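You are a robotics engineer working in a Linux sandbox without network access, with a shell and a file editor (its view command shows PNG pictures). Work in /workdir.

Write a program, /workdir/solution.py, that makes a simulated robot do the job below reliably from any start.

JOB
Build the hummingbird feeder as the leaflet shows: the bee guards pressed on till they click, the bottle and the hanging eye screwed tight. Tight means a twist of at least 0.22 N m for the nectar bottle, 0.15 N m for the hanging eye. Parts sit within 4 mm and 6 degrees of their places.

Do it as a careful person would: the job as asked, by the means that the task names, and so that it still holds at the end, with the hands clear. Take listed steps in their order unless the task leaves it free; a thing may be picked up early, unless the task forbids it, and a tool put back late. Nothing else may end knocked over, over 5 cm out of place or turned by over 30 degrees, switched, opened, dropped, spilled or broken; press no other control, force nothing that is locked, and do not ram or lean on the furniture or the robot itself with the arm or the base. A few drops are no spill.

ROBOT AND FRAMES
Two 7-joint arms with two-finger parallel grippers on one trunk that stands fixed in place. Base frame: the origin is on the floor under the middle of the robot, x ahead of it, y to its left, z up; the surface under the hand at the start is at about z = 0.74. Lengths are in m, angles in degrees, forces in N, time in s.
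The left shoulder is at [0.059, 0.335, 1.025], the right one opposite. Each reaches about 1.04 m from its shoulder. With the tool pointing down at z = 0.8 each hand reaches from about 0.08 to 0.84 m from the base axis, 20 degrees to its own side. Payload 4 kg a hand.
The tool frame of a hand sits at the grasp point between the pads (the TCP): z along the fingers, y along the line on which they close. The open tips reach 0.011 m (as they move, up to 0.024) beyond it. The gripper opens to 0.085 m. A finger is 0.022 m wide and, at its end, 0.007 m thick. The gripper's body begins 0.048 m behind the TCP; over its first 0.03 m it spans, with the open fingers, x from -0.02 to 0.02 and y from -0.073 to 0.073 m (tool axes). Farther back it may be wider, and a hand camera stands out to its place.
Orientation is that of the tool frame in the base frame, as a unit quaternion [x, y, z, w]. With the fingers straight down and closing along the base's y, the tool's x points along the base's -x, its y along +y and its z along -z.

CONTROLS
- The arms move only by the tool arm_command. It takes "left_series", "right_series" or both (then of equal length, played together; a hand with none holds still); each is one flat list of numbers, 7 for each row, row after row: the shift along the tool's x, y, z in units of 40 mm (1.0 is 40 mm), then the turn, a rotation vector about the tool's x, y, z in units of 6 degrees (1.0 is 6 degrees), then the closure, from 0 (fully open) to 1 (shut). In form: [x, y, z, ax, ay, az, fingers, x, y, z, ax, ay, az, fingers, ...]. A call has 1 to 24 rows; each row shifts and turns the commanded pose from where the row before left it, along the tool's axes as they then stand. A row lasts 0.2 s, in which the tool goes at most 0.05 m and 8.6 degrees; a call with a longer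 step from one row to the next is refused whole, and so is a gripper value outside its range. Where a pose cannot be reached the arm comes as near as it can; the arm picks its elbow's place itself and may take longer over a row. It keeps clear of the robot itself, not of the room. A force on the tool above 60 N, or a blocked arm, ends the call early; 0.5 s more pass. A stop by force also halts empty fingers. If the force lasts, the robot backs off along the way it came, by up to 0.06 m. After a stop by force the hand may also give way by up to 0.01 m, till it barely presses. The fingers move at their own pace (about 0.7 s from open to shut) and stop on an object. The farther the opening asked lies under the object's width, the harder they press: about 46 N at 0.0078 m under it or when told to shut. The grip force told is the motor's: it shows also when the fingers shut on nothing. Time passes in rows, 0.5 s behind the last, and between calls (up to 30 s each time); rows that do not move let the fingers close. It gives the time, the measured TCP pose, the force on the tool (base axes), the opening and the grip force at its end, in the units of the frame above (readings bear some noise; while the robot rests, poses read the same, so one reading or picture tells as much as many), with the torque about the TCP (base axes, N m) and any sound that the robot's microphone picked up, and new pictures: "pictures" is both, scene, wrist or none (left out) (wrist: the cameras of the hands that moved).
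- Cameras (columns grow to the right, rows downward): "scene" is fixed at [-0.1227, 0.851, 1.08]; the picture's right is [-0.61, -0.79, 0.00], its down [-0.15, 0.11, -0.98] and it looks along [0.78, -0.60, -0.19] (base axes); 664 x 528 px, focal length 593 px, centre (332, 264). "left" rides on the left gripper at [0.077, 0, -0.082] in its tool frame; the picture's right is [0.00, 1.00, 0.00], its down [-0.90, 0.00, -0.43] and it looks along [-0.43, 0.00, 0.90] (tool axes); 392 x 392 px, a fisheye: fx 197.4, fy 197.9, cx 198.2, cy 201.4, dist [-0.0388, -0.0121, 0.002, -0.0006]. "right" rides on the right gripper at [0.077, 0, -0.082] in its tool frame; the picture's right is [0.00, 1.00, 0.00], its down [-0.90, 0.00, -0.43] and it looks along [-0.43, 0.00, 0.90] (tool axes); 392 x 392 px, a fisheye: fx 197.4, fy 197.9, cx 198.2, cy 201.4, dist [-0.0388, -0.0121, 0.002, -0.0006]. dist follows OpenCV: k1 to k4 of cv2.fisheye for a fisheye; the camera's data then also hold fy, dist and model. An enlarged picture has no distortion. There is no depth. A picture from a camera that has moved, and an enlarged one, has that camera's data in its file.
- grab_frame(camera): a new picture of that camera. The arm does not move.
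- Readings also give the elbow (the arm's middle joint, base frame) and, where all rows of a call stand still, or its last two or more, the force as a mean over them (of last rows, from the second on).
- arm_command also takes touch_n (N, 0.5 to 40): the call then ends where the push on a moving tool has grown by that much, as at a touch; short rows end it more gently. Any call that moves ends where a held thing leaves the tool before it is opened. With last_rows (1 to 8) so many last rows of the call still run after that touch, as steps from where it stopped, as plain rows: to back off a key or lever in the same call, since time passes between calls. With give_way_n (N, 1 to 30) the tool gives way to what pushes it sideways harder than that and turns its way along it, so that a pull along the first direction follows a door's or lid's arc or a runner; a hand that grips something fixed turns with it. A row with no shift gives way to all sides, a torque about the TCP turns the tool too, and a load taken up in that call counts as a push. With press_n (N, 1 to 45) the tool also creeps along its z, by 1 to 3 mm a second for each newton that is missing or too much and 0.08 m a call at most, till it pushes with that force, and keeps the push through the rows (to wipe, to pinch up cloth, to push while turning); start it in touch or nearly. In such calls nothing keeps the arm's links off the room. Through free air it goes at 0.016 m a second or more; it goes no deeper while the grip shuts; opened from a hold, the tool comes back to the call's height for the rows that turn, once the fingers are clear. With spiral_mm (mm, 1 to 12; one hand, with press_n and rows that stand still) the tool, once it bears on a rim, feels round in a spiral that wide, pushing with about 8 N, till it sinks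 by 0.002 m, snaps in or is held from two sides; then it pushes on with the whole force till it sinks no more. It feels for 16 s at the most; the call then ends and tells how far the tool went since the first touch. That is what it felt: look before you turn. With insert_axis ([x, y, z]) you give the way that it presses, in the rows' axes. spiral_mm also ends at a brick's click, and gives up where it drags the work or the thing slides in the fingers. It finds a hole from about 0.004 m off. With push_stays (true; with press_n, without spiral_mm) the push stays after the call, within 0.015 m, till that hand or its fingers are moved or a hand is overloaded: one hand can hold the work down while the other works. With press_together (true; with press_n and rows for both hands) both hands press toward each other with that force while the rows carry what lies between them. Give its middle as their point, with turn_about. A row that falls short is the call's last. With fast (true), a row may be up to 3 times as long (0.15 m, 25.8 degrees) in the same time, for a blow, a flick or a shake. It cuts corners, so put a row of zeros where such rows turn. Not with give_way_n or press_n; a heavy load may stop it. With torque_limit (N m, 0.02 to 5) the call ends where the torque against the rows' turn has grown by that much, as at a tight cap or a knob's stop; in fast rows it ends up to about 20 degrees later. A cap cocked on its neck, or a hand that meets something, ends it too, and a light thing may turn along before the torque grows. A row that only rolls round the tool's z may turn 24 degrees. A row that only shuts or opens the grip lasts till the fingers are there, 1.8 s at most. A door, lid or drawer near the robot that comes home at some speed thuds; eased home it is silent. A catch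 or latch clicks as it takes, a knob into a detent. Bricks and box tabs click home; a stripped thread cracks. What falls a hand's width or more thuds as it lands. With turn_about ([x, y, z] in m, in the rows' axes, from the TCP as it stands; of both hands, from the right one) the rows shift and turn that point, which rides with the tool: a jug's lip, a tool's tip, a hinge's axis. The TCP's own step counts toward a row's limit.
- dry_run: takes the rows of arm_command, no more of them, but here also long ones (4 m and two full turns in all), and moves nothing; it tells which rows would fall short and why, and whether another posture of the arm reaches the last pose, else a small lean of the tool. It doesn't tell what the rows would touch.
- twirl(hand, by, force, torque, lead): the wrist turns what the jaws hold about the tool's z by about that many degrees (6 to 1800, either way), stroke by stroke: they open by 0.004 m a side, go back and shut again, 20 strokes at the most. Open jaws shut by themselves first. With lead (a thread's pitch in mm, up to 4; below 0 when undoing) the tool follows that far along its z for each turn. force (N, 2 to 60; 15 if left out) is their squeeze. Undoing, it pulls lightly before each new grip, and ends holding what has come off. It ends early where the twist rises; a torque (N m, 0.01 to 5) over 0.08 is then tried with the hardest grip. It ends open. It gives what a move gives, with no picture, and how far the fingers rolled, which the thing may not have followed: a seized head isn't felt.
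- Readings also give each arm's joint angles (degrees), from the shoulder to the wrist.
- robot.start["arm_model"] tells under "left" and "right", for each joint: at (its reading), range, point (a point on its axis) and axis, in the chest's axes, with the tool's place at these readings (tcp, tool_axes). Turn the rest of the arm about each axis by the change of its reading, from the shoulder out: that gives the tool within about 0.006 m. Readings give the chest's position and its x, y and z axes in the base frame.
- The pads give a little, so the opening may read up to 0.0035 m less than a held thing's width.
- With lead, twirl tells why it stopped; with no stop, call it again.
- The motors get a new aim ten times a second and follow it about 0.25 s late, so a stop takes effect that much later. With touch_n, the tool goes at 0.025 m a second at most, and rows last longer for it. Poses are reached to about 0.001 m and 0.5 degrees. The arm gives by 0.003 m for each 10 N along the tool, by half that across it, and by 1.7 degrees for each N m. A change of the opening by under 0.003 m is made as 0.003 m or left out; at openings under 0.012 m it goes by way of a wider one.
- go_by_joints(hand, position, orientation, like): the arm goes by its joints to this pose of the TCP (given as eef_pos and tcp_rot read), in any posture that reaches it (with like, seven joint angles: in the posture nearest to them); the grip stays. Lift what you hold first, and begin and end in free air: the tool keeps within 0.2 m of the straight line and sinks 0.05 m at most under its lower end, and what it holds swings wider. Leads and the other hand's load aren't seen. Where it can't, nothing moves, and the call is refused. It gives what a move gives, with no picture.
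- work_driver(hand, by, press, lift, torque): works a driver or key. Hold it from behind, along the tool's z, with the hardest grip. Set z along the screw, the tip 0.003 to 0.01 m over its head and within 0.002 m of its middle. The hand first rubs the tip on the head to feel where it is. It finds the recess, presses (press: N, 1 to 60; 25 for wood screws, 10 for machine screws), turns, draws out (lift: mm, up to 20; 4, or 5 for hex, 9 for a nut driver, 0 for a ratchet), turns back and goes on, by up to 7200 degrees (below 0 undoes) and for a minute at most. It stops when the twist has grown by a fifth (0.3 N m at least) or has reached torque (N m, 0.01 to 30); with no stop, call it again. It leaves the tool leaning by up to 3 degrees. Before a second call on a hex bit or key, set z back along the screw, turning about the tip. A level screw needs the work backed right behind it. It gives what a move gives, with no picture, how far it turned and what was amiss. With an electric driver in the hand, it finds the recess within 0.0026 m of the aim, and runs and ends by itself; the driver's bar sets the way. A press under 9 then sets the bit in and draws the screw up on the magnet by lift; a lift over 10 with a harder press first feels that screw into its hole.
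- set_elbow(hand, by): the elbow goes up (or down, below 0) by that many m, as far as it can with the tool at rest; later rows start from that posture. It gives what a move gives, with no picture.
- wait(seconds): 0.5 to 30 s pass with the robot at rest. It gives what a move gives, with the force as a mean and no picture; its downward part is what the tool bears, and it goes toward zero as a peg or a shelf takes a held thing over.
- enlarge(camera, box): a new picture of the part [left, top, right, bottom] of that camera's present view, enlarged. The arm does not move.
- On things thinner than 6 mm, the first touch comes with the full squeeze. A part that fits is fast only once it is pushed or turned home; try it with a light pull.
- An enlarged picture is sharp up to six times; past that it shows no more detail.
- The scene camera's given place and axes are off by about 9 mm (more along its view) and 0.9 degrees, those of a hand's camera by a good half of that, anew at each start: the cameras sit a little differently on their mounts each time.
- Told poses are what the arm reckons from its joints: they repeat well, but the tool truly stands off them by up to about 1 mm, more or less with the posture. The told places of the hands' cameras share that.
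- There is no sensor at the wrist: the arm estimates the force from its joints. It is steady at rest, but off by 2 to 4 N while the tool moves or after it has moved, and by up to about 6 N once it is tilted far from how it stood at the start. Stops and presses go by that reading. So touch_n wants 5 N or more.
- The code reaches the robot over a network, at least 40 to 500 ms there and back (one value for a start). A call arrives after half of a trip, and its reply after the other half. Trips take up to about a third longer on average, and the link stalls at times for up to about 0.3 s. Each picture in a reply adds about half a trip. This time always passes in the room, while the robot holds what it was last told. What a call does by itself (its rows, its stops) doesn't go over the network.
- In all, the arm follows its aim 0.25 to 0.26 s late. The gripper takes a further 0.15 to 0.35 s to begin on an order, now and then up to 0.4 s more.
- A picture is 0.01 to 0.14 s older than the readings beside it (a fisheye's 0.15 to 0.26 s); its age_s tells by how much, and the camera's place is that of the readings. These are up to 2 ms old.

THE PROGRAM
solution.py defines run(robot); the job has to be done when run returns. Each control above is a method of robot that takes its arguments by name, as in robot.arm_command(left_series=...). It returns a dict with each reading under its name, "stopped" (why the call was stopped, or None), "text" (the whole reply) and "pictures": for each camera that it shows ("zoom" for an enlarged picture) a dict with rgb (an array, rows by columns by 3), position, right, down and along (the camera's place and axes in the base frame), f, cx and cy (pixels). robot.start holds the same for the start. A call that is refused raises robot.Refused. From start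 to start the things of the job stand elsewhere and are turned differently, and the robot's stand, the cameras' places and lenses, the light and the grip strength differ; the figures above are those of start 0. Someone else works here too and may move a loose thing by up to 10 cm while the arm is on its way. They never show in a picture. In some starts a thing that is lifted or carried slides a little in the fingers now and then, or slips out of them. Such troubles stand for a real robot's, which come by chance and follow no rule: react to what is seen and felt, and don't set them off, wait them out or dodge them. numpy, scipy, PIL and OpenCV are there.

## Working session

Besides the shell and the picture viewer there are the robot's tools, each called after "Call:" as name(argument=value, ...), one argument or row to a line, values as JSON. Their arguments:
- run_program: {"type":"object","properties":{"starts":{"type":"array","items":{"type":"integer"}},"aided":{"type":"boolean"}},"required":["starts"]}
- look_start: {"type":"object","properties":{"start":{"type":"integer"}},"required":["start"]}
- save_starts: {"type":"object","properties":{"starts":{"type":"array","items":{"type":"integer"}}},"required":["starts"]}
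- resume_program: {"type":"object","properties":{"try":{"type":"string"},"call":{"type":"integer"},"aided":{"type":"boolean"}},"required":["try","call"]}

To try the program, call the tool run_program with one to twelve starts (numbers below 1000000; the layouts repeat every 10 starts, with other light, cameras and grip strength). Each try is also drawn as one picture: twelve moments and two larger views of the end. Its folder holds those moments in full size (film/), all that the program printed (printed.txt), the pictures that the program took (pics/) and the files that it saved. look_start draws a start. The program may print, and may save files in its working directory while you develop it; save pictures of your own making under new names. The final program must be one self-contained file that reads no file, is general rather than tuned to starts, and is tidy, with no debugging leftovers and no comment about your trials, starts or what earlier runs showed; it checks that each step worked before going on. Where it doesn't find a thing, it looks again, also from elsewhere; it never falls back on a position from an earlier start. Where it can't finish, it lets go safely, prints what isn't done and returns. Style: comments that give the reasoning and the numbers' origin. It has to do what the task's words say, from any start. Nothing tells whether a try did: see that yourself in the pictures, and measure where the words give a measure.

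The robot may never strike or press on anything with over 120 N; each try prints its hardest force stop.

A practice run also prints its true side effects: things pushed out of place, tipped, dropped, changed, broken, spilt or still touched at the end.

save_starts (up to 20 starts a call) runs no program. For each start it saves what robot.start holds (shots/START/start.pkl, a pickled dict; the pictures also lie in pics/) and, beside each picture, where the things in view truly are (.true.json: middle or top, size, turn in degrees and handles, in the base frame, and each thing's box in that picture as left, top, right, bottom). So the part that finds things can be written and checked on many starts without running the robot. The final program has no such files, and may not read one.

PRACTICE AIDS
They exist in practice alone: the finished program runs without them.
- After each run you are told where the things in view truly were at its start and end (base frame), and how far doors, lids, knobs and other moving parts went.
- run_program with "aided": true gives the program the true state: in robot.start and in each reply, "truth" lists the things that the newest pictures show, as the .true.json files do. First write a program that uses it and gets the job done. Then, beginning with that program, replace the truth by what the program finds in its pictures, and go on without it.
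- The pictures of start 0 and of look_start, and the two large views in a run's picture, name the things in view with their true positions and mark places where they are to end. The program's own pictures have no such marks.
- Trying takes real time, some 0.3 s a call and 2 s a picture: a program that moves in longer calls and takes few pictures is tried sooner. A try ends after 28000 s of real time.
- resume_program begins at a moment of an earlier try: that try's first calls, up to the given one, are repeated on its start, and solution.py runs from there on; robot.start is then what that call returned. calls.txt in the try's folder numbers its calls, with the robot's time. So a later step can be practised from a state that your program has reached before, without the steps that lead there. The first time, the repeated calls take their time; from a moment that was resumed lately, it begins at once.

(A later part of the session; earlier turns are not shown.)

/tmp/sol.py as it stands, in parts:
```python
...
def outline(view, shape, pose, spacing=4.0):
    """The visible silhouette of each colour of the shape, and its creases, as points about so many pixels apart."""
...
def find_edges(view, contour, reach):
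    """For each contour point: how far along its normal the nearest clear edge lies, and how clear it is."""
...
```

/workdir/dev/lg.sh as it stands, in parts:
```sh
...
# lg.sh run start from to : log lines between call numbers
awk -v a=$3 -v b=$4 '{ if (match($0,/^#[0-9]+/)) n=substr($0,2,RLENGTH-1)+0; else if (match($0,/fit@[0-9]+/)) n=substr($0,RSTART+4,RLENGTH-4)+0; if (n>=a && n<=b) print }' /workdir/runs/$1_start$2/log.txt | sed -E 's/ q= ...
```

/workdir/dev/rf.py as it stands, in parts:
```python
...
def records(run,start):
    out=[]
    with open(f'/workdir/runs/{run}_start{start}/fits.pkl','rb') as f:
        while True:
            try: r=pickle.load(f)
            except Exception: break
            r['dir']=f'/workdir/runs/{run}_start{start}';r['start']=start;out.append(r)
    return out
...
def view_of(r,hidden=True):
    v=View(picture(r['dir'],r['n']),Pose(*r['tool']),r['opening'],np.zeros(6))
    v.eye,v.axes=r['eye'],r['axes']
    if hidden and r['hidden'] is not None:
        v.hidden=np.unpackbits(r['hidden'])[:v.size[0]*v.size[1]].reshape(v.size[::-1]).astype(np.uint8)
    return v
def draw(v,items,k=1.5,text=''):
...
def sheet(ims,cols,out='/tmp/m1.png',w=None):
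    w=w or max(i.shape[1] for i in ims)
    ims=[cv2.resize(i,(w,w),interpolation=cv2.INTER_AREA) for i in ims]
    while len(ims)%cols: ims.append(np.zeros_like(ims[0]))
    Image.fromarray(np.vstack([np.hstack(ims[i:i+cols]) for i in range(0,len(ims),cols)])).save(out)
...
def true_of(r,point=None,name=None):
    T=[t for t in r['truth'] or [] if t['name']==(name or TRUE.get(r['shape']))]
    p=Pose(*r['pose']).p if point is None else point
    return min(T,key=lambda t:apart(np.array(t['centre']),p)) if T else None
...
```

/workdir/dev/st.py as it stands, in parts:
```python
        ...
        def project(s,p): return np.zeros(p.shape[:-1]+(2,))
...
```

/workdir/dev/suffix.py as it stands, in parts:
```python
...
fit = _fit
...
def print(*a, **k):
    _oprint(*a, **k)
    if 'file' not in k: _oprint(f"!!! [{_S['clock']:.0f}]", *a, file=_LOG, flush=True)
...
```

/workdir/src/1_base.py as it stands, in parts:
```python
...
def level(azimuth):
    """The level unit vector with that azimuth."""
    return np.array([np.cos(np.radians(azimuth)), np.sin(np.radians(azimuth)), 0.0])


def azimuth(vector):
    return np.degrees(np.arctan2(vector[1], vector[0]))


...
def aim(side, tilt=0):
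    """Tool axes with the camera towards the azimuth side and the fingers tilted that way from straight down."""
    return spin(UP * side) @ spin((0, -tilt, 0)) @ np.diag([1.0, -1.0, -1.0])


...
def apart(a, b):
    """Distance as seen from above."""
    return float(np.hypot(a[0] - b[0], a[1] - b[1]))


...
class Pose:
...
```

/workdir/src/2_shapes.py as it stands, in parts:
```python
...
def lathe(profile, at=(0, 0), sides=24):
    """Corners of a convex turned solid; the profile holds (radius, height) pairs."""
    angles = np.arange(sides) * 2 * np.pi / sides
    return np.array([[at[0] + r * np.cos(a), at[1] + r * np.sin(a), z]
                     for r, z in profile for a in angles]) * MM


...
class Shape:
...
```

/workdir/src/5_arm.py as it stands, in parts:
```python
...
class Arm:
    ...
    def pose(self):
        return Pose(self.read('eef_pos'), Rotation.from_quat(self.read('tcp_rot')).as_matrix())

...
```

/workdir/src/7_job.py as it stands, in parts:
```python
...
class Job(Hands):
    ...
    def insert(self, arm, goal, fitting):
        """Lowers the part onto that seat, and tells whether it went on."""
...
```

View /tmp/m1.png

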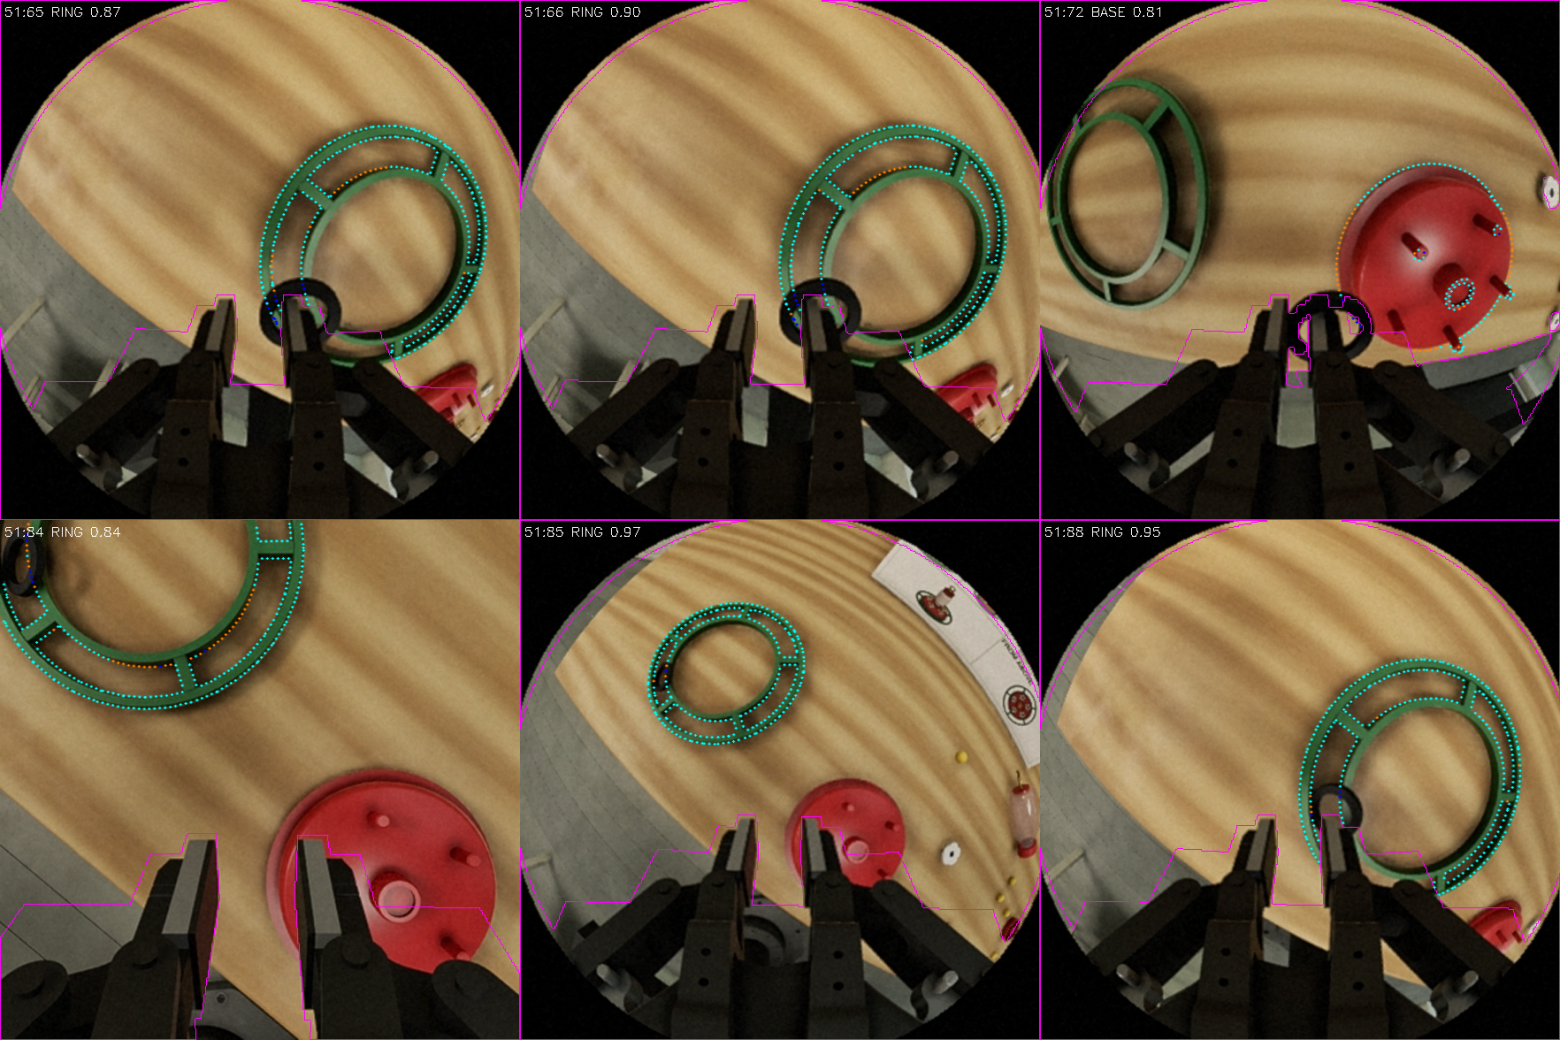

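```bash
cd /workdir; grep -h -E 'plan . gasket' runs/012_start5*/log.txt | uniq | cut -c1-120 | grep table; for s in 50 51 52 53 54 55 56 57; do grep -E 'fit_gasket.*close>grip' runs/012_start$s/log.txt | sed -E 's/.*(tilt=[-0-9.]+).*(w=[0-9.]+ gf=[0-9]+).*/'$s' \1 \2/'; done; grep -n -i gasket dev/exp*.py | head -20
```

```text
   plan l gasket at 592,120,743 style=(0, 0, 0) side=0 cost=1.76 -> table 625,65,740
   plan l gasket at 590,119,743 style=(0, 0, 0) side=0 cost=1.36 -> table 625,65,740
   plan l gasket at 596,207,743 style=(0, 0, 0) side=0 cost=1.39 -> table 595,-25,740
   plan l gasket at 596,206,743 style=(0, 0, 0) side=0 cost=0.98 -> table 595,-25,740
   plan l gasket at 570,146,743 style=(0, 0, 0) side=0 cost=2.24 -> table 595,305,740
   plan l gasket at 570,147,743 style=(0, 0, 0) side=0 cost=1.84 -> table 595,305,740
50 tilt=20.0 w=25.5 gf=24
50 tilt=10.1 w=10.4 gf=23
51 tilt=9.9 w=6.8 gf=8
52 tilt=19.9 w=25.6 gf=31
52 tilt=0.0 w=10.8 gf=31
53 tilt=20.1 w=25.6 gf=33
53 tilt=9.8 w=6.4 gf=8
53 tilt=9.9 w=5.6 gf=9
53 tilt=9.6 w=4.0 gf=0
53 tilt=0.2 w=10.4 gf=32
54 tilt=19.8 w=25.6 gf=26
54 tilt=10.2 w=4.8 gf=5
54 tilt=10.0 w=5.6 gf=4
54 tilt=-0.1 w=10.3 gf=25
55 tilt=10.0 w=5.6 gf=5
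55 tilt=0.3 w=4.0 gf=0
55 tilt=10.1 w=11.2 gf=31
56 tilt=-0.3 w=11.2 gf=41
57 tilt=19.8 w=25.7 gf=19
57 tilt=10.2 w=6.5 gf=5
57 tilt=-0.3 w=11.2 gf=23
dev/exp1.py:11:def do_gasket(b,h='left',w=0.037):
dev/exp1.py:12:    Bs=b.find('feeder base');G=b.find('gasket');c=np.array(G['centre']);cb=np.array(Bs['centre'])
dev/exp1.py:14:    pick(b,h,p,R,0.055,w,'gasket',c,0.035)
dev/exp1.py:15:    p=tcp(cb,0.032,R,0.04);over(b,h,p+UP*0.03,R,tag='over');b.zoom(h,cb+UP*0.03,0.04,'gasket_over');b.show('gasket')
dev/exp1.py:16:    b.move(h,(p,R),touch_n=5,tag='lower');b.zoom(h,cb,0.04,'gasket_low');b.show('gasket')
dev/exp1.py:17:    b.grip(h,0.047);b.move(h,(p+UP*0.06,R),tag='up');b.zoom(h,cb,0.08,'gasket_on');b.show('gasket','feeder base')
dev/exp1.py:52:        do_ring(b);do_gasket(b)
dev/exp2.py:33:    b.fish(h,'all');do_gasket(b,w=0.037 if var==0 else 0.034)
dev/exp3.py:9:    b.fish(h,'all');do_gasket(b,w=0.037 if var==0 else 0.034)
dev/exp4.py:5:    Bs=b.find('feeder base');G=b.find('gasket');c=np.array(G['centre']);cb=np.array(Bs['centre'])
dev/exp4.py:13:    b.move(h,(p,R),step=0.02,tag='down');b.grip(h,w);b.zoom(h,c,0.035,'grip');b.show('gasket')
dev/exp4.py:14:    b.move(h,(p+UP*0.01,R),step=0.005,tag='lift');b.zoom(h,c+UP*0.01,0.035,'lift');b.show('gasket')
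dev/exp4.py:15:    b.move(h,(p+UP*0.05,R),step=0.02,tag='lift');b.zoom(h,c+UP*0.05,0.035,'lift');b.show('gasket')
dev/exp4.py:17:    over(b,h,q+UP*0.01,R,z=0.87,tag='over');b.zoom(h,cb+UP*0.03,0.04,'gasket_over');b.show('gasket');b.zoom('scene',cb+UP*0.03,0.06,'scene')
dev/exp4.py:18:    b.move(h,(q-UP*0.004,R),touch_n=5,step=0.002,tag='lower');b.zoom(h,cb+UP*0.02,0.04,'gasket_low');b.show('gasket','feeder base');b.zoom('scene',cb+UP*0.03,0.06,'scene')
dev/exp4.py:19:    b.grip(h,w2);b.zoom(h,cb+UP*0.02,0.04,'open');b.show('gasket');b.move(h,(q+UP*0.04,R),tag='up');b.zoom(h,cb,0.05,'gasket_on');b.show('gasket','feeder base');b.zoom('scene',cb+UP*0.03,0.06,'scene')
dev/exp5.py:5:    do_gasket(b)
dev/exp6.py:42:    do_gasket(b)
dev/exp7.py:23:    for name,rad,d in [('hanging eye',0.045,0.2),('ant moat',0.05,0.2),('nectar bottle',0.11,0.24),('gasket',0.045,0.2),('bee guard',0.04,0.2)]:
dev/exp7.py:55:        do_ring(b);do_gasket(b,psi=0)
```

```bash
cd /workdir; cat > dev/t_bias.py <<'E'
import sys;sys.path.insert(0,'/workdir/dev')
from rf import *
run=sys.argv[1];starts=sys.argv[2:]
rows={}
for s in starts:
    R=[r for r in records(run,s) if r['chain'].endswith('line_up') and r['truth']]
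    for a,b in zip(R[::2],R[1::2]):
        if a['shape'] not in ('GUARD','FLOWER','EYE','MOAT','GASKET','CAP'): continue
    i=0
    while i+1<len(R):
        a,b=R[i],R[i+1]
        if b['shape'] not in ('POST','NECK','STUD','POSTS'): i+=1;continue
        i+=2
        sh=globals()[a['shape']];pa=Pose(*a['pose']);pb=Pose(*b['pose']);tool=Pose(*a['tool'])
        ta=true_of(a)
        if ta is None: continue
        da=(pa(sh.middle)-ta['centre'])
        if b['shape']=='POST':
            tb=true_of(b,name='feeder base')
            if tb is None: continue
            P=[np.array(tb['centre'])+0.046*level(tb['yaw']-18+72*k) for k in range(5)]
            db=pb.p-min(P,key=lambda p:apart(p,pb.p))
        else:
            tb=true_of(b)
            if tb is None: continue
            db=pb.p-tb['centre']
        A=aim(tool.yaw);tilt=round(float(np.degrees(np.arctan2(tool.R[2,0],-tool.R[2,2])))/4)*4
        rows.setdefault((a['shape'],tilt),[]).append([*(da@A)[:2]*1e3,*(db@A)[:2]*1e3,*((da-db)@A)[:2]*1e3])
for k,v in sorted(rows.items()):
    v=np.array(v);print(k,len(v),'mean',v.mean(0).round(2),'sd',v.std(0).round(2))
E
export OMP_NUM_THREADS=1 OPENBLAS_NUM_THREADS=1; python3 dev/t_bias.py 012 50 51 52 53 54 55 56 57
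```

```text
('CAP', 0) 7 mean [ 1.21 -0.13  1.43  0.51 -0.22 -0.63] sd [0.73 0.43 1.29 1.31 1.07 1.43]
('EYE', 0) 6 mean [-0.31 -0.22  0.43  0.06 -0.74 -0.28] sd [0.88 0.53 0.41 0.53 0.73 0.24]
('FLOWER', 8) 2 mean [ 0.8  -0.47  0.6  -0.47  0.2   0.  ] sd [0.65 0.59 0.4  0.25 0.25 0.33]
('FLOWER', 12) 1 mean [ 0.16 -0.24 -0.   -0.82  0.16  0.58] sd [0. 0. 0. 0. 0. 0.]
('FLOWER', 20) 6 mean [-0.06 -0.11 -0.52 -0.03  0.46 -0.08] sd [0.42 0.35 0.72 0.23 0.72 0.31]
('FLOWER', 28) 28 mean [ 0.05 -0.03  0.02 -0.1   0.03  0.07] sd [0.63 0.6  0.4  0.58 0.58 0.45]
('FLOWER', 36) 7 mean [-0.05  0.12 -0.06 -0.05  0.01  0.17] sd [0.38 0.4  0.36 0.39 0.19 0.34]
('GASKET', 0) 5 mean [-0.49  0.1   0.37 -0.08 -0.86  0.18] sd [0.33 0.34 0.65 0.23 0.84 0.27]
('GASKET', 8) 2 mean [ 0.33 -0.56  0.58 -1.29 -0.24  0.73] sd [0.3  0.58 0.23 0.48 0.07 0.09]
('GASKET', 12) 1 mean [-0.71  0.69  0.15 -0.48 -0.86  1.17] sd [0. 0. 0. 0. 0. 0.]
('GUARD', 12) 1 mean [ 0.41 -0.15  0.27  0.03  0.14 -0.18] sd [0. 0. 0. 0. 0. 0.]
('GUARD', 20) 1 mean [-0.17  0.16 -0.41 -0.35  0.23  0.51] sd [0. 0. 0. 0. 0. 0.]
('GUARD', 28) 31 mean [-0.09  0.06 -0.08  0.02 -0.01  0.05] sd [0.39 0.49 0.6  0.62 0.44 0.4 ]
('GUARD', 36) 17 mean [-0.23  0.08 -0.2  -0.31 -0.02  0.4 ] sd [0.54 0.55 0.45 0.56 0.38 0.64]
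('MOAT', 28) 5 mean [ 0.33  0.05 -0.33 -0.21  0.66  0.26] sd [0.66 0.62 0.47 0.49 0.36 0.42]
('MOAT', 36) 1 mean [-0.05 -0.48 -0.98 -1.12  0.93  0.64] sd [0. 0. 0. 0. 0. 0.]
('RING', 0) 6 mean [ 0.34 -0.17  0.46  0.05 -0.12 -0.22] sd [0.93 0.21 0.6  0.89 0.59 0.76]
('RING', 8) 2 mean [ 0.18 -0.77  0.52 -0.49 -0.34 -0.28] sd [0.72 0.52 0.72 1.62 0.   2.14]
```

```bash
cd /workdir; ls runs | tr '\n' ' '; for d in runs/00[2-7]*; do echo $d; grep -i -m6 -A1 -E 'gasket.*(grip|shut)|(grip|shut).*gasket' $d/printed.txt $d/log.txt 2>/dev/null | cut -c1-220 | head -4; done 2>/dev/null | head -60; grep -n "def pick" -A10 dev/explib*.py | head -40
```

```text
002_start6 003_start0 004_start2 004_start3 004_start7 004_start8 005_start0 005_start1 005_start7 005_start9 006_start0 006_start10 006_start20 007_start0 007_start10 007_start20 007_start30 008_start0 008_start10 008_start20 008_start30 009_start0 009_start10 009_start20 009_start30 010_start0 010_start10 010_start20 010_start30 011_start40 011_start41 011_start42 011_start43 011_start44 011_start45 011_start46 011_start47 011_start48 011_start49 012_start50 012_start51 012_start52 012_start53 012_start54 012_start55 012_start56 012_start57 runs/002_start6
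runs/003_start0
runs/004_start2
runs/004_start3
runs/004_start7
runs/004_start8
runs/005_start0
runs/005_start1
runs/005_start7
runs/005_start9
runs/006_start0
runs/006_start10
runs/006_start20
runs/007_start0
runs/007_start10
runs/007_start20
runs/007_start30
```

```bash
cd /workdir; ls runs/005_start0 runs/006_start0; grep -n -E "gasket|grip" runs/005_start0/printed.txt | head -20 | cut -c1-220; grep -n -E "gasket|grip" runs/005_start1/printed.txt | head -12 | cut -c1-220;  grep -n -E "gasket|grip" runs/006_start0/printed.txt | head -12 | cut -c1-220; cat dev/exp4.py | head -22 | cut -c1-260
```

```text
runs/005_start0:
001_all.pkl
001_all.png
002_nectar bottle_hover.pkl
002_nectar bottle_hover.png
003_nectar bottle_grip.pkl
003_nectar bottle_grip.png
004_bottle_held.pkl
004_bottle_held.png
005_bottle_upright.pkl
005_bottle_upright.png
006_scene.pkl
006_scene.png
007_bottle_stands.pkl
007_bottle_stands.png
calls.txt
film
film.png
log.txt
pics
printed.txt
solution.py

runs/006_start0:
001_all.pkl
001_all.png
002_nectar bottle_hover.pkl
002_nectar bottle_hover.png
003_nectar bottle_grip.pkl
003_nectar bottle_grip.png
004_bottle_held.pkl
004_bottle_held.png
005_bottle_upright.pkl
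005_bottle_upright.png
006_scene.pkl
006_scene.png
007_bottle_stands.pkl
007_bottle_stands.png
008_all.pkl
008_all.png
009_gasket_hover.pkl
009_gasket_hover.png
010_gasket_grip.pkl
010_gasket_grip.png
011_gasket_over.pkl
011_gasket_over.png
012_gasket_low.pkl
012_gasket_low.png
013_gasket_on.pkl
013_gasket_on.png
014_all.pkl
014_all.png
015_bottle_top.pkl
015_bottle_top.png
016_bottle_grip.pkl
016_bottle_grip.png
017_bottle_over.pkl
017_bottle_over.png
018_scene.pkl
018_scene.png
019_scene.pkl
019_scene.png
calls.txt
film
film.png
log.txt
pics
printed.txt
solution.py
def run(robot):
    b=B(robot);h='left';var={593.4:0,697.3:1,697.6:2}.get(b.scene['f'],3);b.say('var',var,b.scene['f'])
    b.home(h,[0.5,0.3,0.98],aim(0,0),[0,20,0,95,0,65,0])
    b.fish(h,'all')
    Bs=b.find('feeder base');G=b.find('gasket');c=np.array(G['centre']);cb=np.array(Bs['centre'])
    R=aim(90)
    if var<3:
        w=[0.031,0.025,0.016][var]
        p=tcp(c,0.001,R,w);off=np.zeros(3);w0=0.05;w2=0.047
    else:
        w=0.0;off=R[:,1]*0.0139;p=tcp(c+off,0.0025,R,0.01);w0=0.02;w2=0.018
    over(b,h,p+UP*0.05,R,w=w0,tag='hover');b.zoom(h,c,0.035,'hover')
    b.move(h,(p,R),step=0.02,tag='down');b.grip(h,w);b.zoom(h,c,0.035,'grip');b.show('gasket')
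    b.move(h,(p+UP*0.01,R),step=0.005,tag='lift');b.zoom(h,c+UP*0.01,0.035,'lift');b.show('gasket')
    b.move(h,(p+UP*0.05,R),step=0.02,tag='lift');b.zoom(h,c+UP*0.05,0.035,'lift');b.show('gasket')
    q=p+(cb-c)*[1,1,0]+UP*0.05
    over(b,h,q+UP*0.01,R,z=0.87,tag='over');b.zoom(h,cb+UP*0.03,0.04,'gasket_over');b.show('gasket');b.zoom('scene',cb+UP*0.03,0.06,'scene')
    b.move(h,(q-UP*0.004,R),touch_n=5,step=0.002,tag='lower');b.zoom(h,cb+UP*0.02,0.04,'gasket_low');b.show('gasket','feeder base');b.zoom('scene',cb+UP*0.03,0.06,'scene')
    b.grip(h,w2);b.zoom(h,cb+UP*0.02,0.04,'open');b.show('gasket');b.move(h,(q+UP*0.04,R),tag='up');b.zoom(h,cb,0.05,'gasket_on');b.show('gasket','feeder base');b.zoom('scene',cb+UP*0.03,0.06,'scene')
```

```bash
cd /workdir; for d in 007_start0 007_start10 007_start20 007_start30; do echo "== $d"; head -24 runs/$d/log.txt | cut -c1-200 | grep -E -i 'var|grip|gasket'; done; echo; grep -E -i -m12 -A0 'gasket' runs/006_start0/log.txt | cut -c1-200;  grep -E -i -B3 -A12 'gasket.*down' runs/006_start0/log.txt | cut -c1-200 | head -40
```

```text
== 007_start0
var 0 593.4
[16.0] grip l p=[0.5801,0.2046,0.7724] e=[0.7,0.1,-0.1] [-0.0,0.0,0.0] F=[-1.8,-0.9,0.8] T=[0.11,-0.26,0.32] w=0.0579 gf=26.3 q7=109.4  
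[25.9] grip l p=[0.5795,0.3663,0.8214] e=[0.0,0.0,0.0] [0.0,0.0,0.0] F=[0.2,-0.3,2.9] T=[-0.13,-0.17,-0.12] w=0.0795 gf=0.1 q7=44.9  
[32.5] hover gasket l p=[0.5349,0.2744,0.8136] e=[0.9,0.4,0.1] [-0.1,0.2,0.2] F=[-1.5,-0.4,0.9] T=[0.0,-0.19,0.0] w=0.0549 gf=0.0 q7=-2.3  
[35.6] grip l p=[0.5352,0.2744,0.7637] e=[1.2,0.4,0.2] [0.0,0.2,0.1] F=[-1.2,2.0,2.1] T=[-0.19,-0.26,0.0] w=0.0369 gf=0.6 q7=-1.8  
   TRUE gasket [0.534, 0.274, 0.743] 100.0 0 [0.74, 0.746]
== 007_start10
var 1 697.3
[16.1] grip l p=[0.5796,0.2042,0.7728] e=[0.2,-0.3,0.3] [-0.0,-0.1,0.2] F=[-0.6,-3.0,-1.0] T=[0.12,-0.27,0.15] w=0.058 gf=27.2 q7=109.9  
[25.5] grip l p=[0.5802,0.3668,0.8217] e=[0.0,0.0,0.0] [0.0,0.0,0.0] F=[-4.4,-2.6,3.2] T=[0.02,-0.52,-0.16] w=0.0796 gf=0.1 q7=45.4  
[31.7] hover gasket l p=[0.5337,0.2735,0.8144] e=[-0.3,-0.5,0.9] [-0.1,0.2,0.0] F=[-0.7,-0.5,0.2] T=[0.0,-0.08,0.12] w=0.0548 gf=0.1 q7=-2.0  
[34.7] grip l p=[0.5333,0.2737,0.7639] e=[-0.7,-0.3,0.4] [-0.1,0.2,0.0] F=[-0.6,-2.1,1.2] T=[0.22,-0.23,0.29] w=0.034 gf=1.6 q7=-1.4  
   TRUE gasket [0.534, 0.274, 0.743] 101.0 0 [0.74, 0.746]
== 007_start20
var 2 697.6
[28.2] grip l p=[0.6225,-0.0644,0.762] e=[0.0,0.4,-0.7] [-0.1,-0.1,-0.2] F=[-1.0,1.4,0.2] T=[0.1,0.05,-0.03] w=0.0384 gf=0.1 q7=-110.0  
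[29.3] grip l p=[0.6225,-0.0644,0.762] e=[0.0,0.4,-0.7] [0.0,-0.1,-0.1] F=[-1.0,1.4,0.1] T=[0.07,0.04,-0.03] w=0.0304 gf=19.3 q7=-110.0  
[43.9] grip l p=[0.5601,0.3812,0.7748] e=[-0.9,-0.7,0.2] [0.0,0.0,0.0] F=[-0.7,1.5,-0.4] T=[0.05,-0.01,-0.04] w=0.0499 gf=0.1 q7=38.0  
== 007_start30
var 3 697.7
[29.2] grip l p=[0.624,-0.064,0.7637] e=[-0.1,-0.3,-0.2] [-0.0,0.2,-0.2] F=[-1.3,0.0,3.6] T=[-0.62,0.55,-0.02] w=0.0383 gf=0.0 q7=-106.6  
[30.6] grip l p=[0.6246,-0.0632,0.7634] e=[0.5,0.5,-0.5] [-0.0,0.2,-0.2] F=[-1.6,0.1,3.8] T=[-0.66,0.51,-0.03] w=0.0304 gf=17.2 q7=-106.6  
[44.1] grip l p=[0.5536,0.4178,0.7734] e=[0.1,0.1,0.2] [0.0,-0.0,0.1] F=[0.1,-1.1,0.7] T=[0.29,0.17,0.51] w=0.0499 gf=0.1 q7=-77.1  

[39.0] hover gasket l p=[0.53,0.2584,0.8667] e=[-4.0,-15.6,53.2] [0.1,-0.1,0.1] F=[-0.2,-1.7,-0.8] T=[0.24,-0.29,0.03] w=0.0549 gf=0.0 q7=175.3  ['left hand out of reach, approached as far as the arm 
--
   TRUE gasket [0.534, 0.274, 0.743] 100.0 0 [0.74, 0.746]
--
   TRUE gasket [0.534, 0.274, 0.743] 100.0 0 [0.74, 0.746]
--
   TRUE gasket [0.534, 0.274, 0.743] 100.0 0 [0.74, 0.746]
--
   TRUE gasket [0.534, 0.274, 0.743] 100.0 0 [0.74, 0.746]
```

```bash
cd /workdir; for d in runs/008_* ; do echo "== $d"; grep -E -i 'var|grip|gasket|lift' $d/log.txt | head -9 | cut -c1-170; done
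```

```text
== runs/008_start0
var 0 593.4
[15.1] grip l p=[0.5341,0.2739,0.7645] e=[0.1,-0.1,-0.1] [-0.2,0.1,-0.1] F=[-1.8,0.7,3.2] T=[-0.02,-0.35,-0.04] w=0.0321 gf=2.5 q7=-80.2  
   TRUE gasket [0.534, 0.274, 0.743] 101.0 0 [0.74, 0.746]
[16.8] lift l p=[0.5339,0.2737,0.7744] e=[-0.1,-0.3,-0.2] [-0.2,0.0,-0.1] F=[-1.5,-0.2,0.6] T=[0.06,-0.32,-0.17] w=0.0312 gf=0.0 q7=-80.6  
   TRUE gasket [0.533, 0.274, 0.743] 103.0 0 [0.74, 0.746]
[18.4] lift l p=[0.5341,0.2735,0.8147] e=[0.1,-0.5,0.1] [-0.2,0.0,-0.2] F=[-1.6,-0.4,0.0] T=[0.14,-0.34,0.06] w=0.0312 gf=0.1 q7=-81.9  
   TRUE gasket [0.533, 0.274, 0.743] 103.0 0 [0.74, 0.746]
   TRUE gasket [0.533, 0.274, 0.743] 103.0 0 [0.74, 0.746]
   TRUE gasket [0.533, 0.274, 0.743] 103.0 0 [0.74, 0.746]
== runs/008_start10
var 1 697.3
[15.2] grip l p=[0.5339,0.274,0.7653] e=[-0.1,0.0,0.3] [-0.1,0.1,-0.2] F=[-0.4,-1.0,1.8] T=[0.09,-0.11,0.14] w=0.024 gf=4.9 q7=-80.4  
   TRUE gasket [0.534, 0.274, 0.743] 105.0 0 [0.74, 0.746]
[16.7] lift l p=[0.5336,0.2739,0.7751] e=[-0.4,-0.1,0.1] [-0.1,0.1,-0.2] F=[-0.6,-0.3,0.1] T=[0.03,-0.15,-0.11] w=0.0244 gf=4.8 q7=-80.8  
   TRUE gasket [0.534, 0.273, 0.753] 105.0 0 [0.75, 0.756]
[18.3] lift l p=[0.5342,0.2739,0.8156] e=[0.2,-0.1,0.6] [-0.1,0.1,-0.2] F=[-1.4,0.9,1.1] T=[-0.13,-0.32,-0.08] w=0.0244 gf=4.9 q7=-82.1  
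   TRUE gasket [0.535, 0.273, 0.793] 105.0 0 [0.79, 0.796]
   TRUE gasket [0.72, 0.257, 0.801] 105.0 0 [0.798, 0.804]
   TRUE gasket [0.721, 0.256, 0.793] 105.0 0 [0.79, 0.796]
== runs/008_start20
var 2 697.6
[15.4] grip l p=[0.5338,0.2738,0.766] e=[-0.2,-0.2,0.5] [0.1,0.2,0.1] F=[-1.7,-0.8,0.4] T=[0.13,-0.15,-0.02] w=0.0198 gf=25.0 q7=-80.5  
   TRUE gasket [0.534, 0.274, 0.743] 105.0 0 [0.74, 0.746]
[17.1] lift l p=[0.5341,0.274,0.7754] e=[0.1,0.0,-0.1] [0.0,0.2,0.1] F=[-2.8,1.5,-1.4] T=[-0.15,-0.4,0.02] w=0.0195 gf=24.8 q7=-80.7  
   TRUE gasket [0.534, 0.274, 0.752] 105.0 0 [0.749, 0.756]
[18.7] lift l p=[0.5335,0.2743,0.815] e=[-0.5,0.3,-0.5] [0.0,0.3,0.0] F=[-2.2,1.9,-3.1] T=[-0.25,-0.32,-0.16] w=0.0195 gf=25.1 q7=-82.0  
   TRUE gasket [0.534, 0.274, 0.792] 105.0 0 [0.789, 0.795]
   TRUE gasket [0.719, 0.257, 0.802] 105.0 0 [0.799, 0.806]
   TRUE gasket [0.72, 0.257, 0.793] 105.0 0 [0.79, 0.796]
== runs/008_start30
var 3 697.7
[15.8] grip l p=[0.5475,0.2742,0.7666] e=[-0.4,0.2,-0.4] [-0.2,0.0,-0.1] F=[1.7,0.4,2.1] T=[-0.03,0.23,0.25] w=0.0107 gf=46.2 q7=-80.2  
   TRUE gasket [0.533, 0.274, 0.743] 99.0 0 [0.74, 0.746]
[17.6] lift l p=[0.5476,0.274,0.7771] e=[-0.3,0.0,0.1] [-0.2,0.0,-0.1] F=[0.9,-0.5,-0.7] T=[0.16,0.22,0.08] w=0.0107 gf=46.0 q7=-80.6  
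   TRUE gasket [0.534, 0.274, 0.754] 99.0 0 [0.751, 0.757]
[19.5] lift l p=[0.5482,0.2735,0.8166] e=[0.3,-0.5,-0.4] [-0.2,0.0,-0.1] F=[1.0,-0.5,1.1] T=[0.17,0.25,0.1] w=0.0107 gf=45.8 q7=-81.9  
   TRUE gasket [0.533, 0.274, 0.793] 99.0 0 [0.79, 0.796]
   TRUE gasket [0.72, 0.257, 0.803] 99.0 0 [0.8, 0.806]
   TRUE gasket [0.72, 0.257, 0.791] 99.0 0 [0.788, 0.794]
```

```bash
cd /workdir; grep -h -E 'fit@[0-9]+ (confirm|identify) BOTTLE' runs/012_start5[0-7]/log.txt | wc -l; for s in 50 51 52 53 54 55 56 57; do grep -E 'fit@[0-9]+ confirm BOTTLE' runs/012_start$s/log.txt | head -3 | sed "s/^/$s/" | cut -c1-170; done; export OMP_NUM_THREADS=1 OPENBLAS_NUM_THREADS=1
```

```text
61
50   fit@54 confirm BOTTLE s=0.59 n=104 c=580.6,195.0,769.0 lean=90 yaw=94.1 moved=1.0,-0.7,0.0 fish TRUE d=0.6,-1.0,0.0 z=0.769 tilt=90 dyaw=-18
52   fit@54 confirm BOTTLE s=0.38 n=110 c=608.4,267.8,769.0 lean=90 yaw=93.7 moved=0.5,-0.2,0.0 fish TRUE d=1.4,0.8,0.0 z=0.769 tilt=90 dyaw=-18
52   fit@63 confirm BOTTLE s=0.35 n=201 c=607.3,267.4,769.0 lean=90 yaw=93.9 moved=-0.7,-0.4,0.0 TRUE d=0.3,0.4,0.0 z=0.769 tilt=90 dyaw=-18
52   fit@72 confirm BOTTLE s=0.25 n=205 c=607.2,267.6,769.0 lean=90 yaw=94.0 moved=0.6,-1.0,0.0 TRUE d=0.2,0.6,0.0 z=0.769 tilt=90 dyaw=-18
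53   fit@67 confirm BOTTLE s=0.65 n=109 c=768.4,34.2,769.0 lean=90 yaw=-108.9 moved=-1.4,0.8,0.0 fish TRUE d=-0.6,2.2,0.0 z=0.769 tilt=90 dyaw=-18
54   fit@480 confirm BOTTLE s=0.46 n=227 c=484.8,153.8,769.0 lean=90 yaw=-173.7 moved=0.3,-0.4,0.0 TRUE d=0.8,-0.2,0.0 z=0.769 tilt=90 dyaw=-18
55   fit@438 confirm BOTTLE s=0.64 n=96 c=694.8,93.0,769.0 lean=90 yaw=147.4 moved=0.9,1.3,0.0 fish TRUE d=1.8,0.0,0.0 z=0.769 tilt=90 dyaw=-18
56   fit@369 confirm BOTTLE s=0.36 n=204 c=526.9,-39.4,769.0 lean=90 yaw=6.0 moved=-0.7,0.2,0.0 TRUE d=-1.1,0.6,0.0 z=0.769 tilt=90 dyaw=-18
56   fit@377 confirm BOTTLE s=0.33 n=203 c=526.6,-39.4,769.0 lean=90 yaw=6.0 moved=-0.9,1.0,0.0 TRUE d=-1.4,0.6,0.0 z=0.769 tilt=90 dyaw=-18
56   fit@393 confirm BOTTLE s=0.34 n=203 c=526.9,-39.1,769.0 lean=90 yaw=6.1 moved=-0.4,1.3,0.0 TRUE d=-1.1,0.9,0.0 z=0.769 tilt=90 dyaw=-18
57   fit@441 confirm BOTTLE s=0.37 n=189 c=764.4,-290.8,769.0 lean=90 yaw=-73.1 moved=1.1,2.1,0.0 TRUE d=0.4,-0.8,0.0 z=0.769 tilt=90 dyaw=-18
57   fit@449 confirm BOTTLE s=0.39 n=187 c=764.9,-290.9,769.0 lean=90 yaw=-73.2 moved=-0.2,-0.0,0.0 TRUE d=0.9,-0.9,0.0 z=0.769 tilt=90 dyaw=-18
57   fit@457 confirm BOTTLE s=0.35 n=185 c=764.9,-290.7,769.0 lean=90 yaw=-73.1 moved=-0.4,1.8,0.0 TRUE d=0.9,-0.7,0.0 z=0.769 tilt=90 dyaw=-18
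```

```bash
cd /workdir; export OMP_NUM_THREADS=1 OPENBLAS_NUM_THREADS=1; python3 dev/rf.py 012 3 560 52:63:BOTTLE 52:72:BOTTLE 54:480:BOTTLE 56:369:BOTTLE 57:441:BOTTLE 55:438:BOTTLE
```

```text
(no output)
```

View /tmp/m1.png

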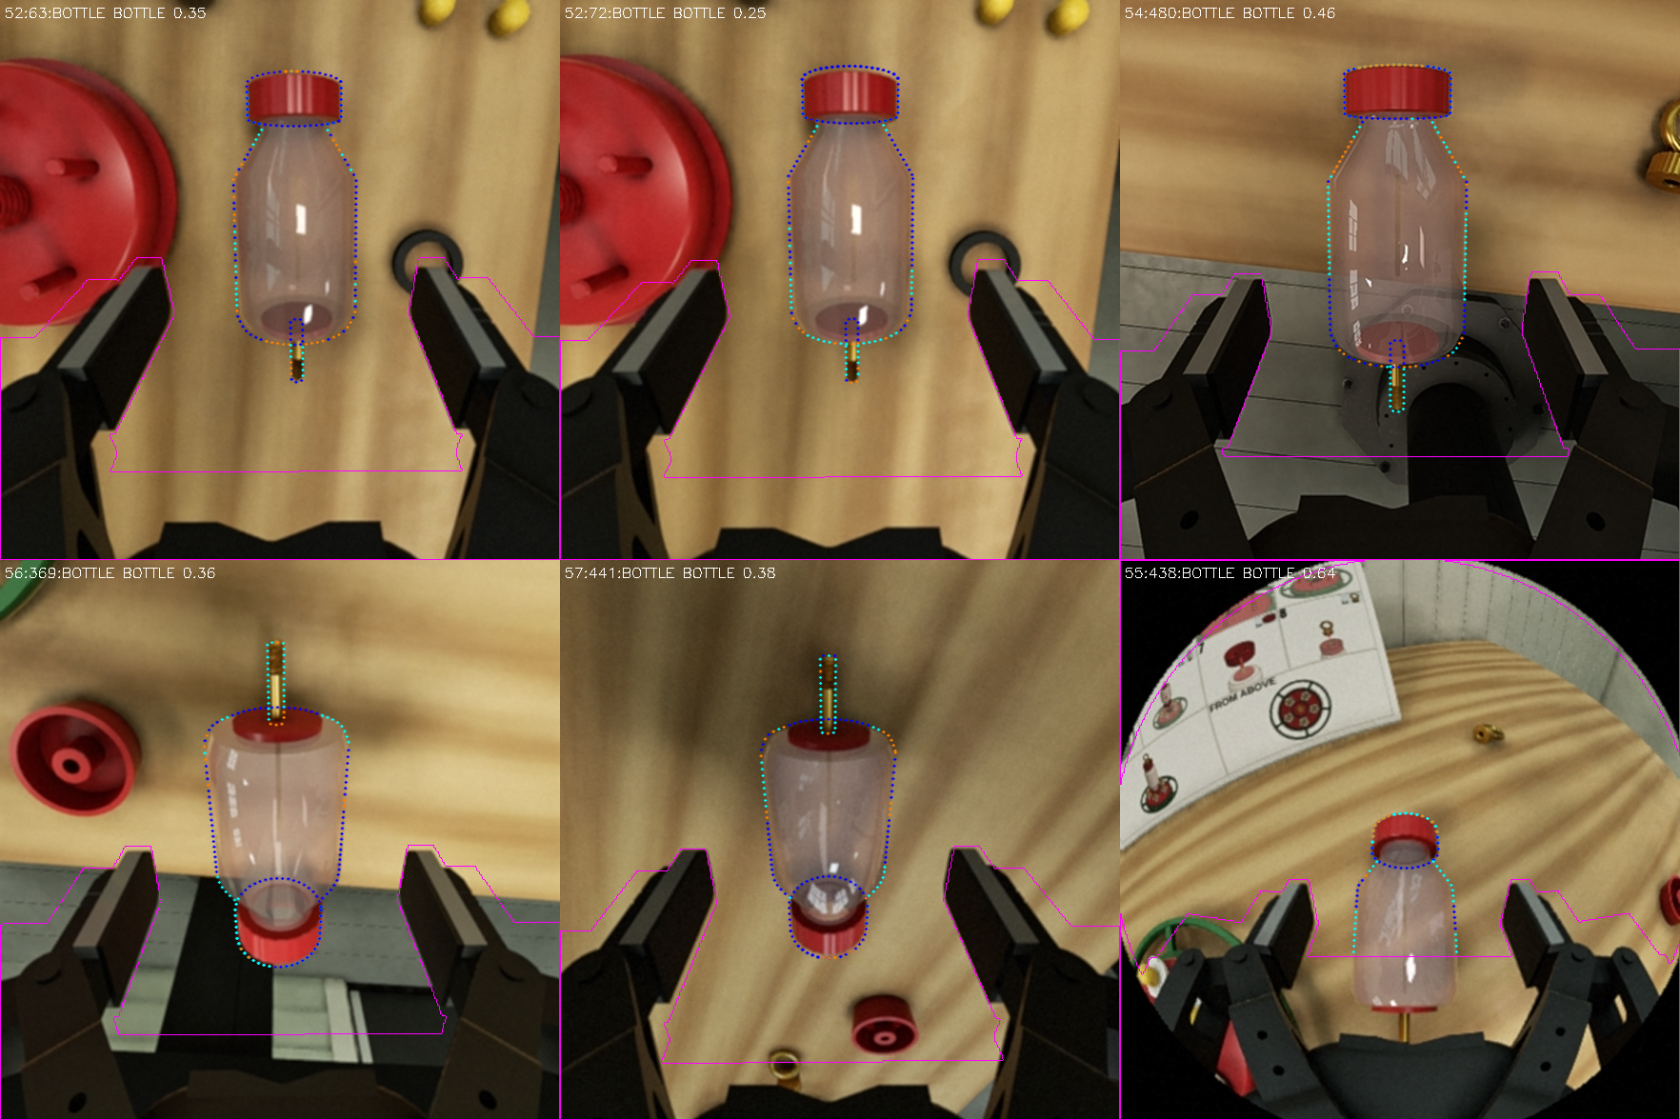

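```bash
cd /workdir; export OMP_NUM_THREADS=1 OPENBLAS_NUM_THREADS=1; cat > dev/t_bot.py <<'E'
import sys;sys.path.insert(0,'/workdir/dev')
from rf import *
R=[]
for s in range(50,58):
    rr=[r for r in records('012',s) if r['shape']=='BOTTLE' and r['chain'].endswith('confirm')]
    R+=rr[:4]
V=[view_of(r) for r in R];P=[Pose(*r['pose']) for r in R]
def bottle(cr=22,c0=0,c1=15.8,wr=29,shade=False,cc=True):
    col=lathe([(cr,c0),(cr,c1)]);k=wr/29
    wall=lambda k:lathe([(12.7,15.8),(29*k,43.6),(29*k,107.6),(27*k,112),(20.5,115)],sides=32)
    d={'red':[col],'clear':[col,wall(k)] if cc else [wall(k)],'yellow':[lathe([(3,115),(3,145)],sides=12)]}
    if shade: d['shade']=[col,wall(1)]
    return Shape(d)
def test(name,sh):
    F=[fit(v,sh,q,0.004) for v,q in zip(V,P)]
    e=[np.linalg.norm((f.pose(sh.middle)-true_of(r)['centre'])[:2])*1e3 for f,r in zip(F,R)]
    off=[fit(v,sh,q+0.06*level(azimuth(q.axis)+90*k),0.01).support for v,q in zip(V[::2],P[::2]) for k in (1,-1)]
    print(name,'mean',np.mean([f.support for f in F]).round(2),'min',np.sort([f.support for f in F])[:3].round(2),'err',np.mean(e).round(1),np.max(e).round(1),'absent',np.max(off).round(2))
    return F
if __name__=='__main__':
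    test('old',bottle())
    for cr in (21.5,21,20.5): test(f'cr{cr}',bottle(cr))
    for c0,c1 in ((0.7,15.8),(0,15),(0.7,15),(1.4,15)): test(f'c{c0},{c1}',bottle(21,c0,c1))
    for wr in (28,27,26,25): test(f'wr{wr}',bottle(21,0.7,15,wr))
    test('shade',bottle(21,0.7,15,29,True));test('shade27',bottle(21,0.7,15,27,True))
E
python3 dev/t_bot.py
```

```text
old mean 0.41 min [0.28 0.32 0.34] err 1.3 2.3 absent 0.05
cr21.5 mean 0.43 min [0.29 0.3  0.33] err 1.4 2.3 absent 0.04
cr21 mean 0.42 min [0.29 0.32 0.34] err 1.4 2.4 absent 0.05
cr20.5 mean 0.42 min [0.28 0.3  0.32] err 1.3 2.7 absent 0.06
c0.7,15.8 mean 0.43 min [0.3  0.3  0.32] err 1.4 2.7 absent 0.09
c0,15 mean 0.43 min [0.32 0.32 0.33] err 1.3 2.2 absent 0.06
c0.7,15 mean 0.44 min [0.3  0.31 0.32] err 1.3 2.7 absent 0.05
c1.4,15 mean 0.43 min [0.28 0.28 0.29] err 1.4 3.1 absent 0.05
wr28 mean 0.5 min [0.33 0.34 0.34] err 1.4 2.2 absent 0.06
wr27 mean 0.5 min [0.3  0.32 0.32] err 1.5 2.4 absent 0.06
wr26 mean 0.45 min [0.29 0.3  0.3 ] err 1.7 3.9 absent 0.06
wr25 mean 0.39 min [0.24 0.25 0.25] err 1.8 4.2 absent 0.05
shade mean 0.56 min [0.43 0.44 0.45] err 1.0 2.2 absent 0.16
shade27 mean 0.59 min [0.44 0.44 0.46] err 1.1 2.0 absent 0.18
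```

```bash
cd /workdir; export OMP_NUM_THREADS=1 OPENBLAS_NUM_THREADS=1; cat > /tmp/t.py <<'E'
import sys;sys.path.insert(0,'/workdir/dev')
from t_bot import *
for cr,c0,c1,wr in ((21,0,15,28),(20.5,0,15,28),(21,0,14,28),(21.5,0,15,28),(20.5,0.5,14.5,28)): F=test(f'{cr},{c0},{c1},{wr}',bottle(cr,c0,c1,wr,True))
sh=bottle(21,0,15,28,True);F=test('x',sh)
def per(f,v):
    out={}
    for c in outline(v,sh,f.pose):
        o,w=find_edges(v,c,2.0);out[c.colour]=round(float(np.mean(w*(np.abs(o)<1.5))),2)
    return out
for f,v,r in zip(F,V,R): print(r['start'],r['n'],per(f,v))
idx=[2,3,6,9,13,14]
ims=[]
for i in idx:
    v=V[i];im=draw(v,[(sh,F[i].pose)],k=3);c=(v.project(F[i].pose(sh.middle))*3).astype(int)
    im=np.pad(im,((400,400),(400,400),(0,0)));ims.append(im[c[1]+400-380:c[1]+400+380,c[0]+400-380:c[0]+400+380])
sheet(ims,3,w=560)
E
python3 /tmp/t.py
```

```text
21,0,15,28 mean 0.58 min [0.46 0.46 0.47] err 1.0 1.7 absent 0.17
20.5,0,15,28 mean 0.58 min [0.43 0.44 0.45] err 1.0 1.9 absent 0.16
21,0,14,28 mean 0.58 min [0.46 0.46 0.47] err 1.0 1.7 absent 0.16
21.5,0,15,28 mean 0.57 min [0.46 0.48 0.5 ] err 1.0 1.7 absent 0.21
20.5,0.5,14.5,28 mean 0.58 min [0.41 0.42 0.45] err 1.1 1.9 absent 0.19
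x mean 0.58 min [0.46 0.46 0.47] err 1.0 1.7 absent 0.17
50 54 {'red': 0.75, 'clear': 0.65, 'shade': 0.91}
52 54 {'red': 0.74, 'clear': 0.36, 'shade': 0.85}
52 63 {'red': 0.53, 'clear': 0.39, 'yellow': 0.44, 'shade': 0.55}
52 72 {'red': 0.52, 'clear': 0.3, 'yellow': 0.44, 'shade': 0.53}
52 81 {'red': 0.76, 'clear': 0.39, 'yellow': 0.0, 'shade': 0.83}
53 67 {'red': 0.7, 'clear': 0.69, 'shade': 0.87}
54 480 {'red': 0.66, 'clear': 0.39, 'yellow': 0.64, 'shade': 0.67}
55 438 {'red': 0.73, 'clear': 0.68, 'shade': 0.77}
56 369 {'red': 0.35, 'clear': 0.3, 'yellow': 0.81, 'shade': 0.79}
56 377 {'red': 0.3, 'clear': 0.27, 'yellow': 0.61, 'shade': 0.78}
56 393 {'red': 0.36, 'clear': 0.26, 'yellow': 0.67, 'shade': 0.82}
56 408 {'red': 0.34, 'clear': 0.28, 'yellow': 0.7, 'shade': 0.79}
57 441 {'red': 0.44, 'clear': 0.38, 'yellow': 0.91, 'shade': 0.8}
57 449 {'red': 0.49, 'clear': 0.4, 'yellow': 0.97, 'shade': 0.81}
57 457 {'red': 0.53, 'clear': 0.4, 'yellow': 0.91, 'shade': 0.83}
57 465 {'red': 0.51, 'clear': 0.4, 'yellow': 0.95, 'shade': 0.84}
```

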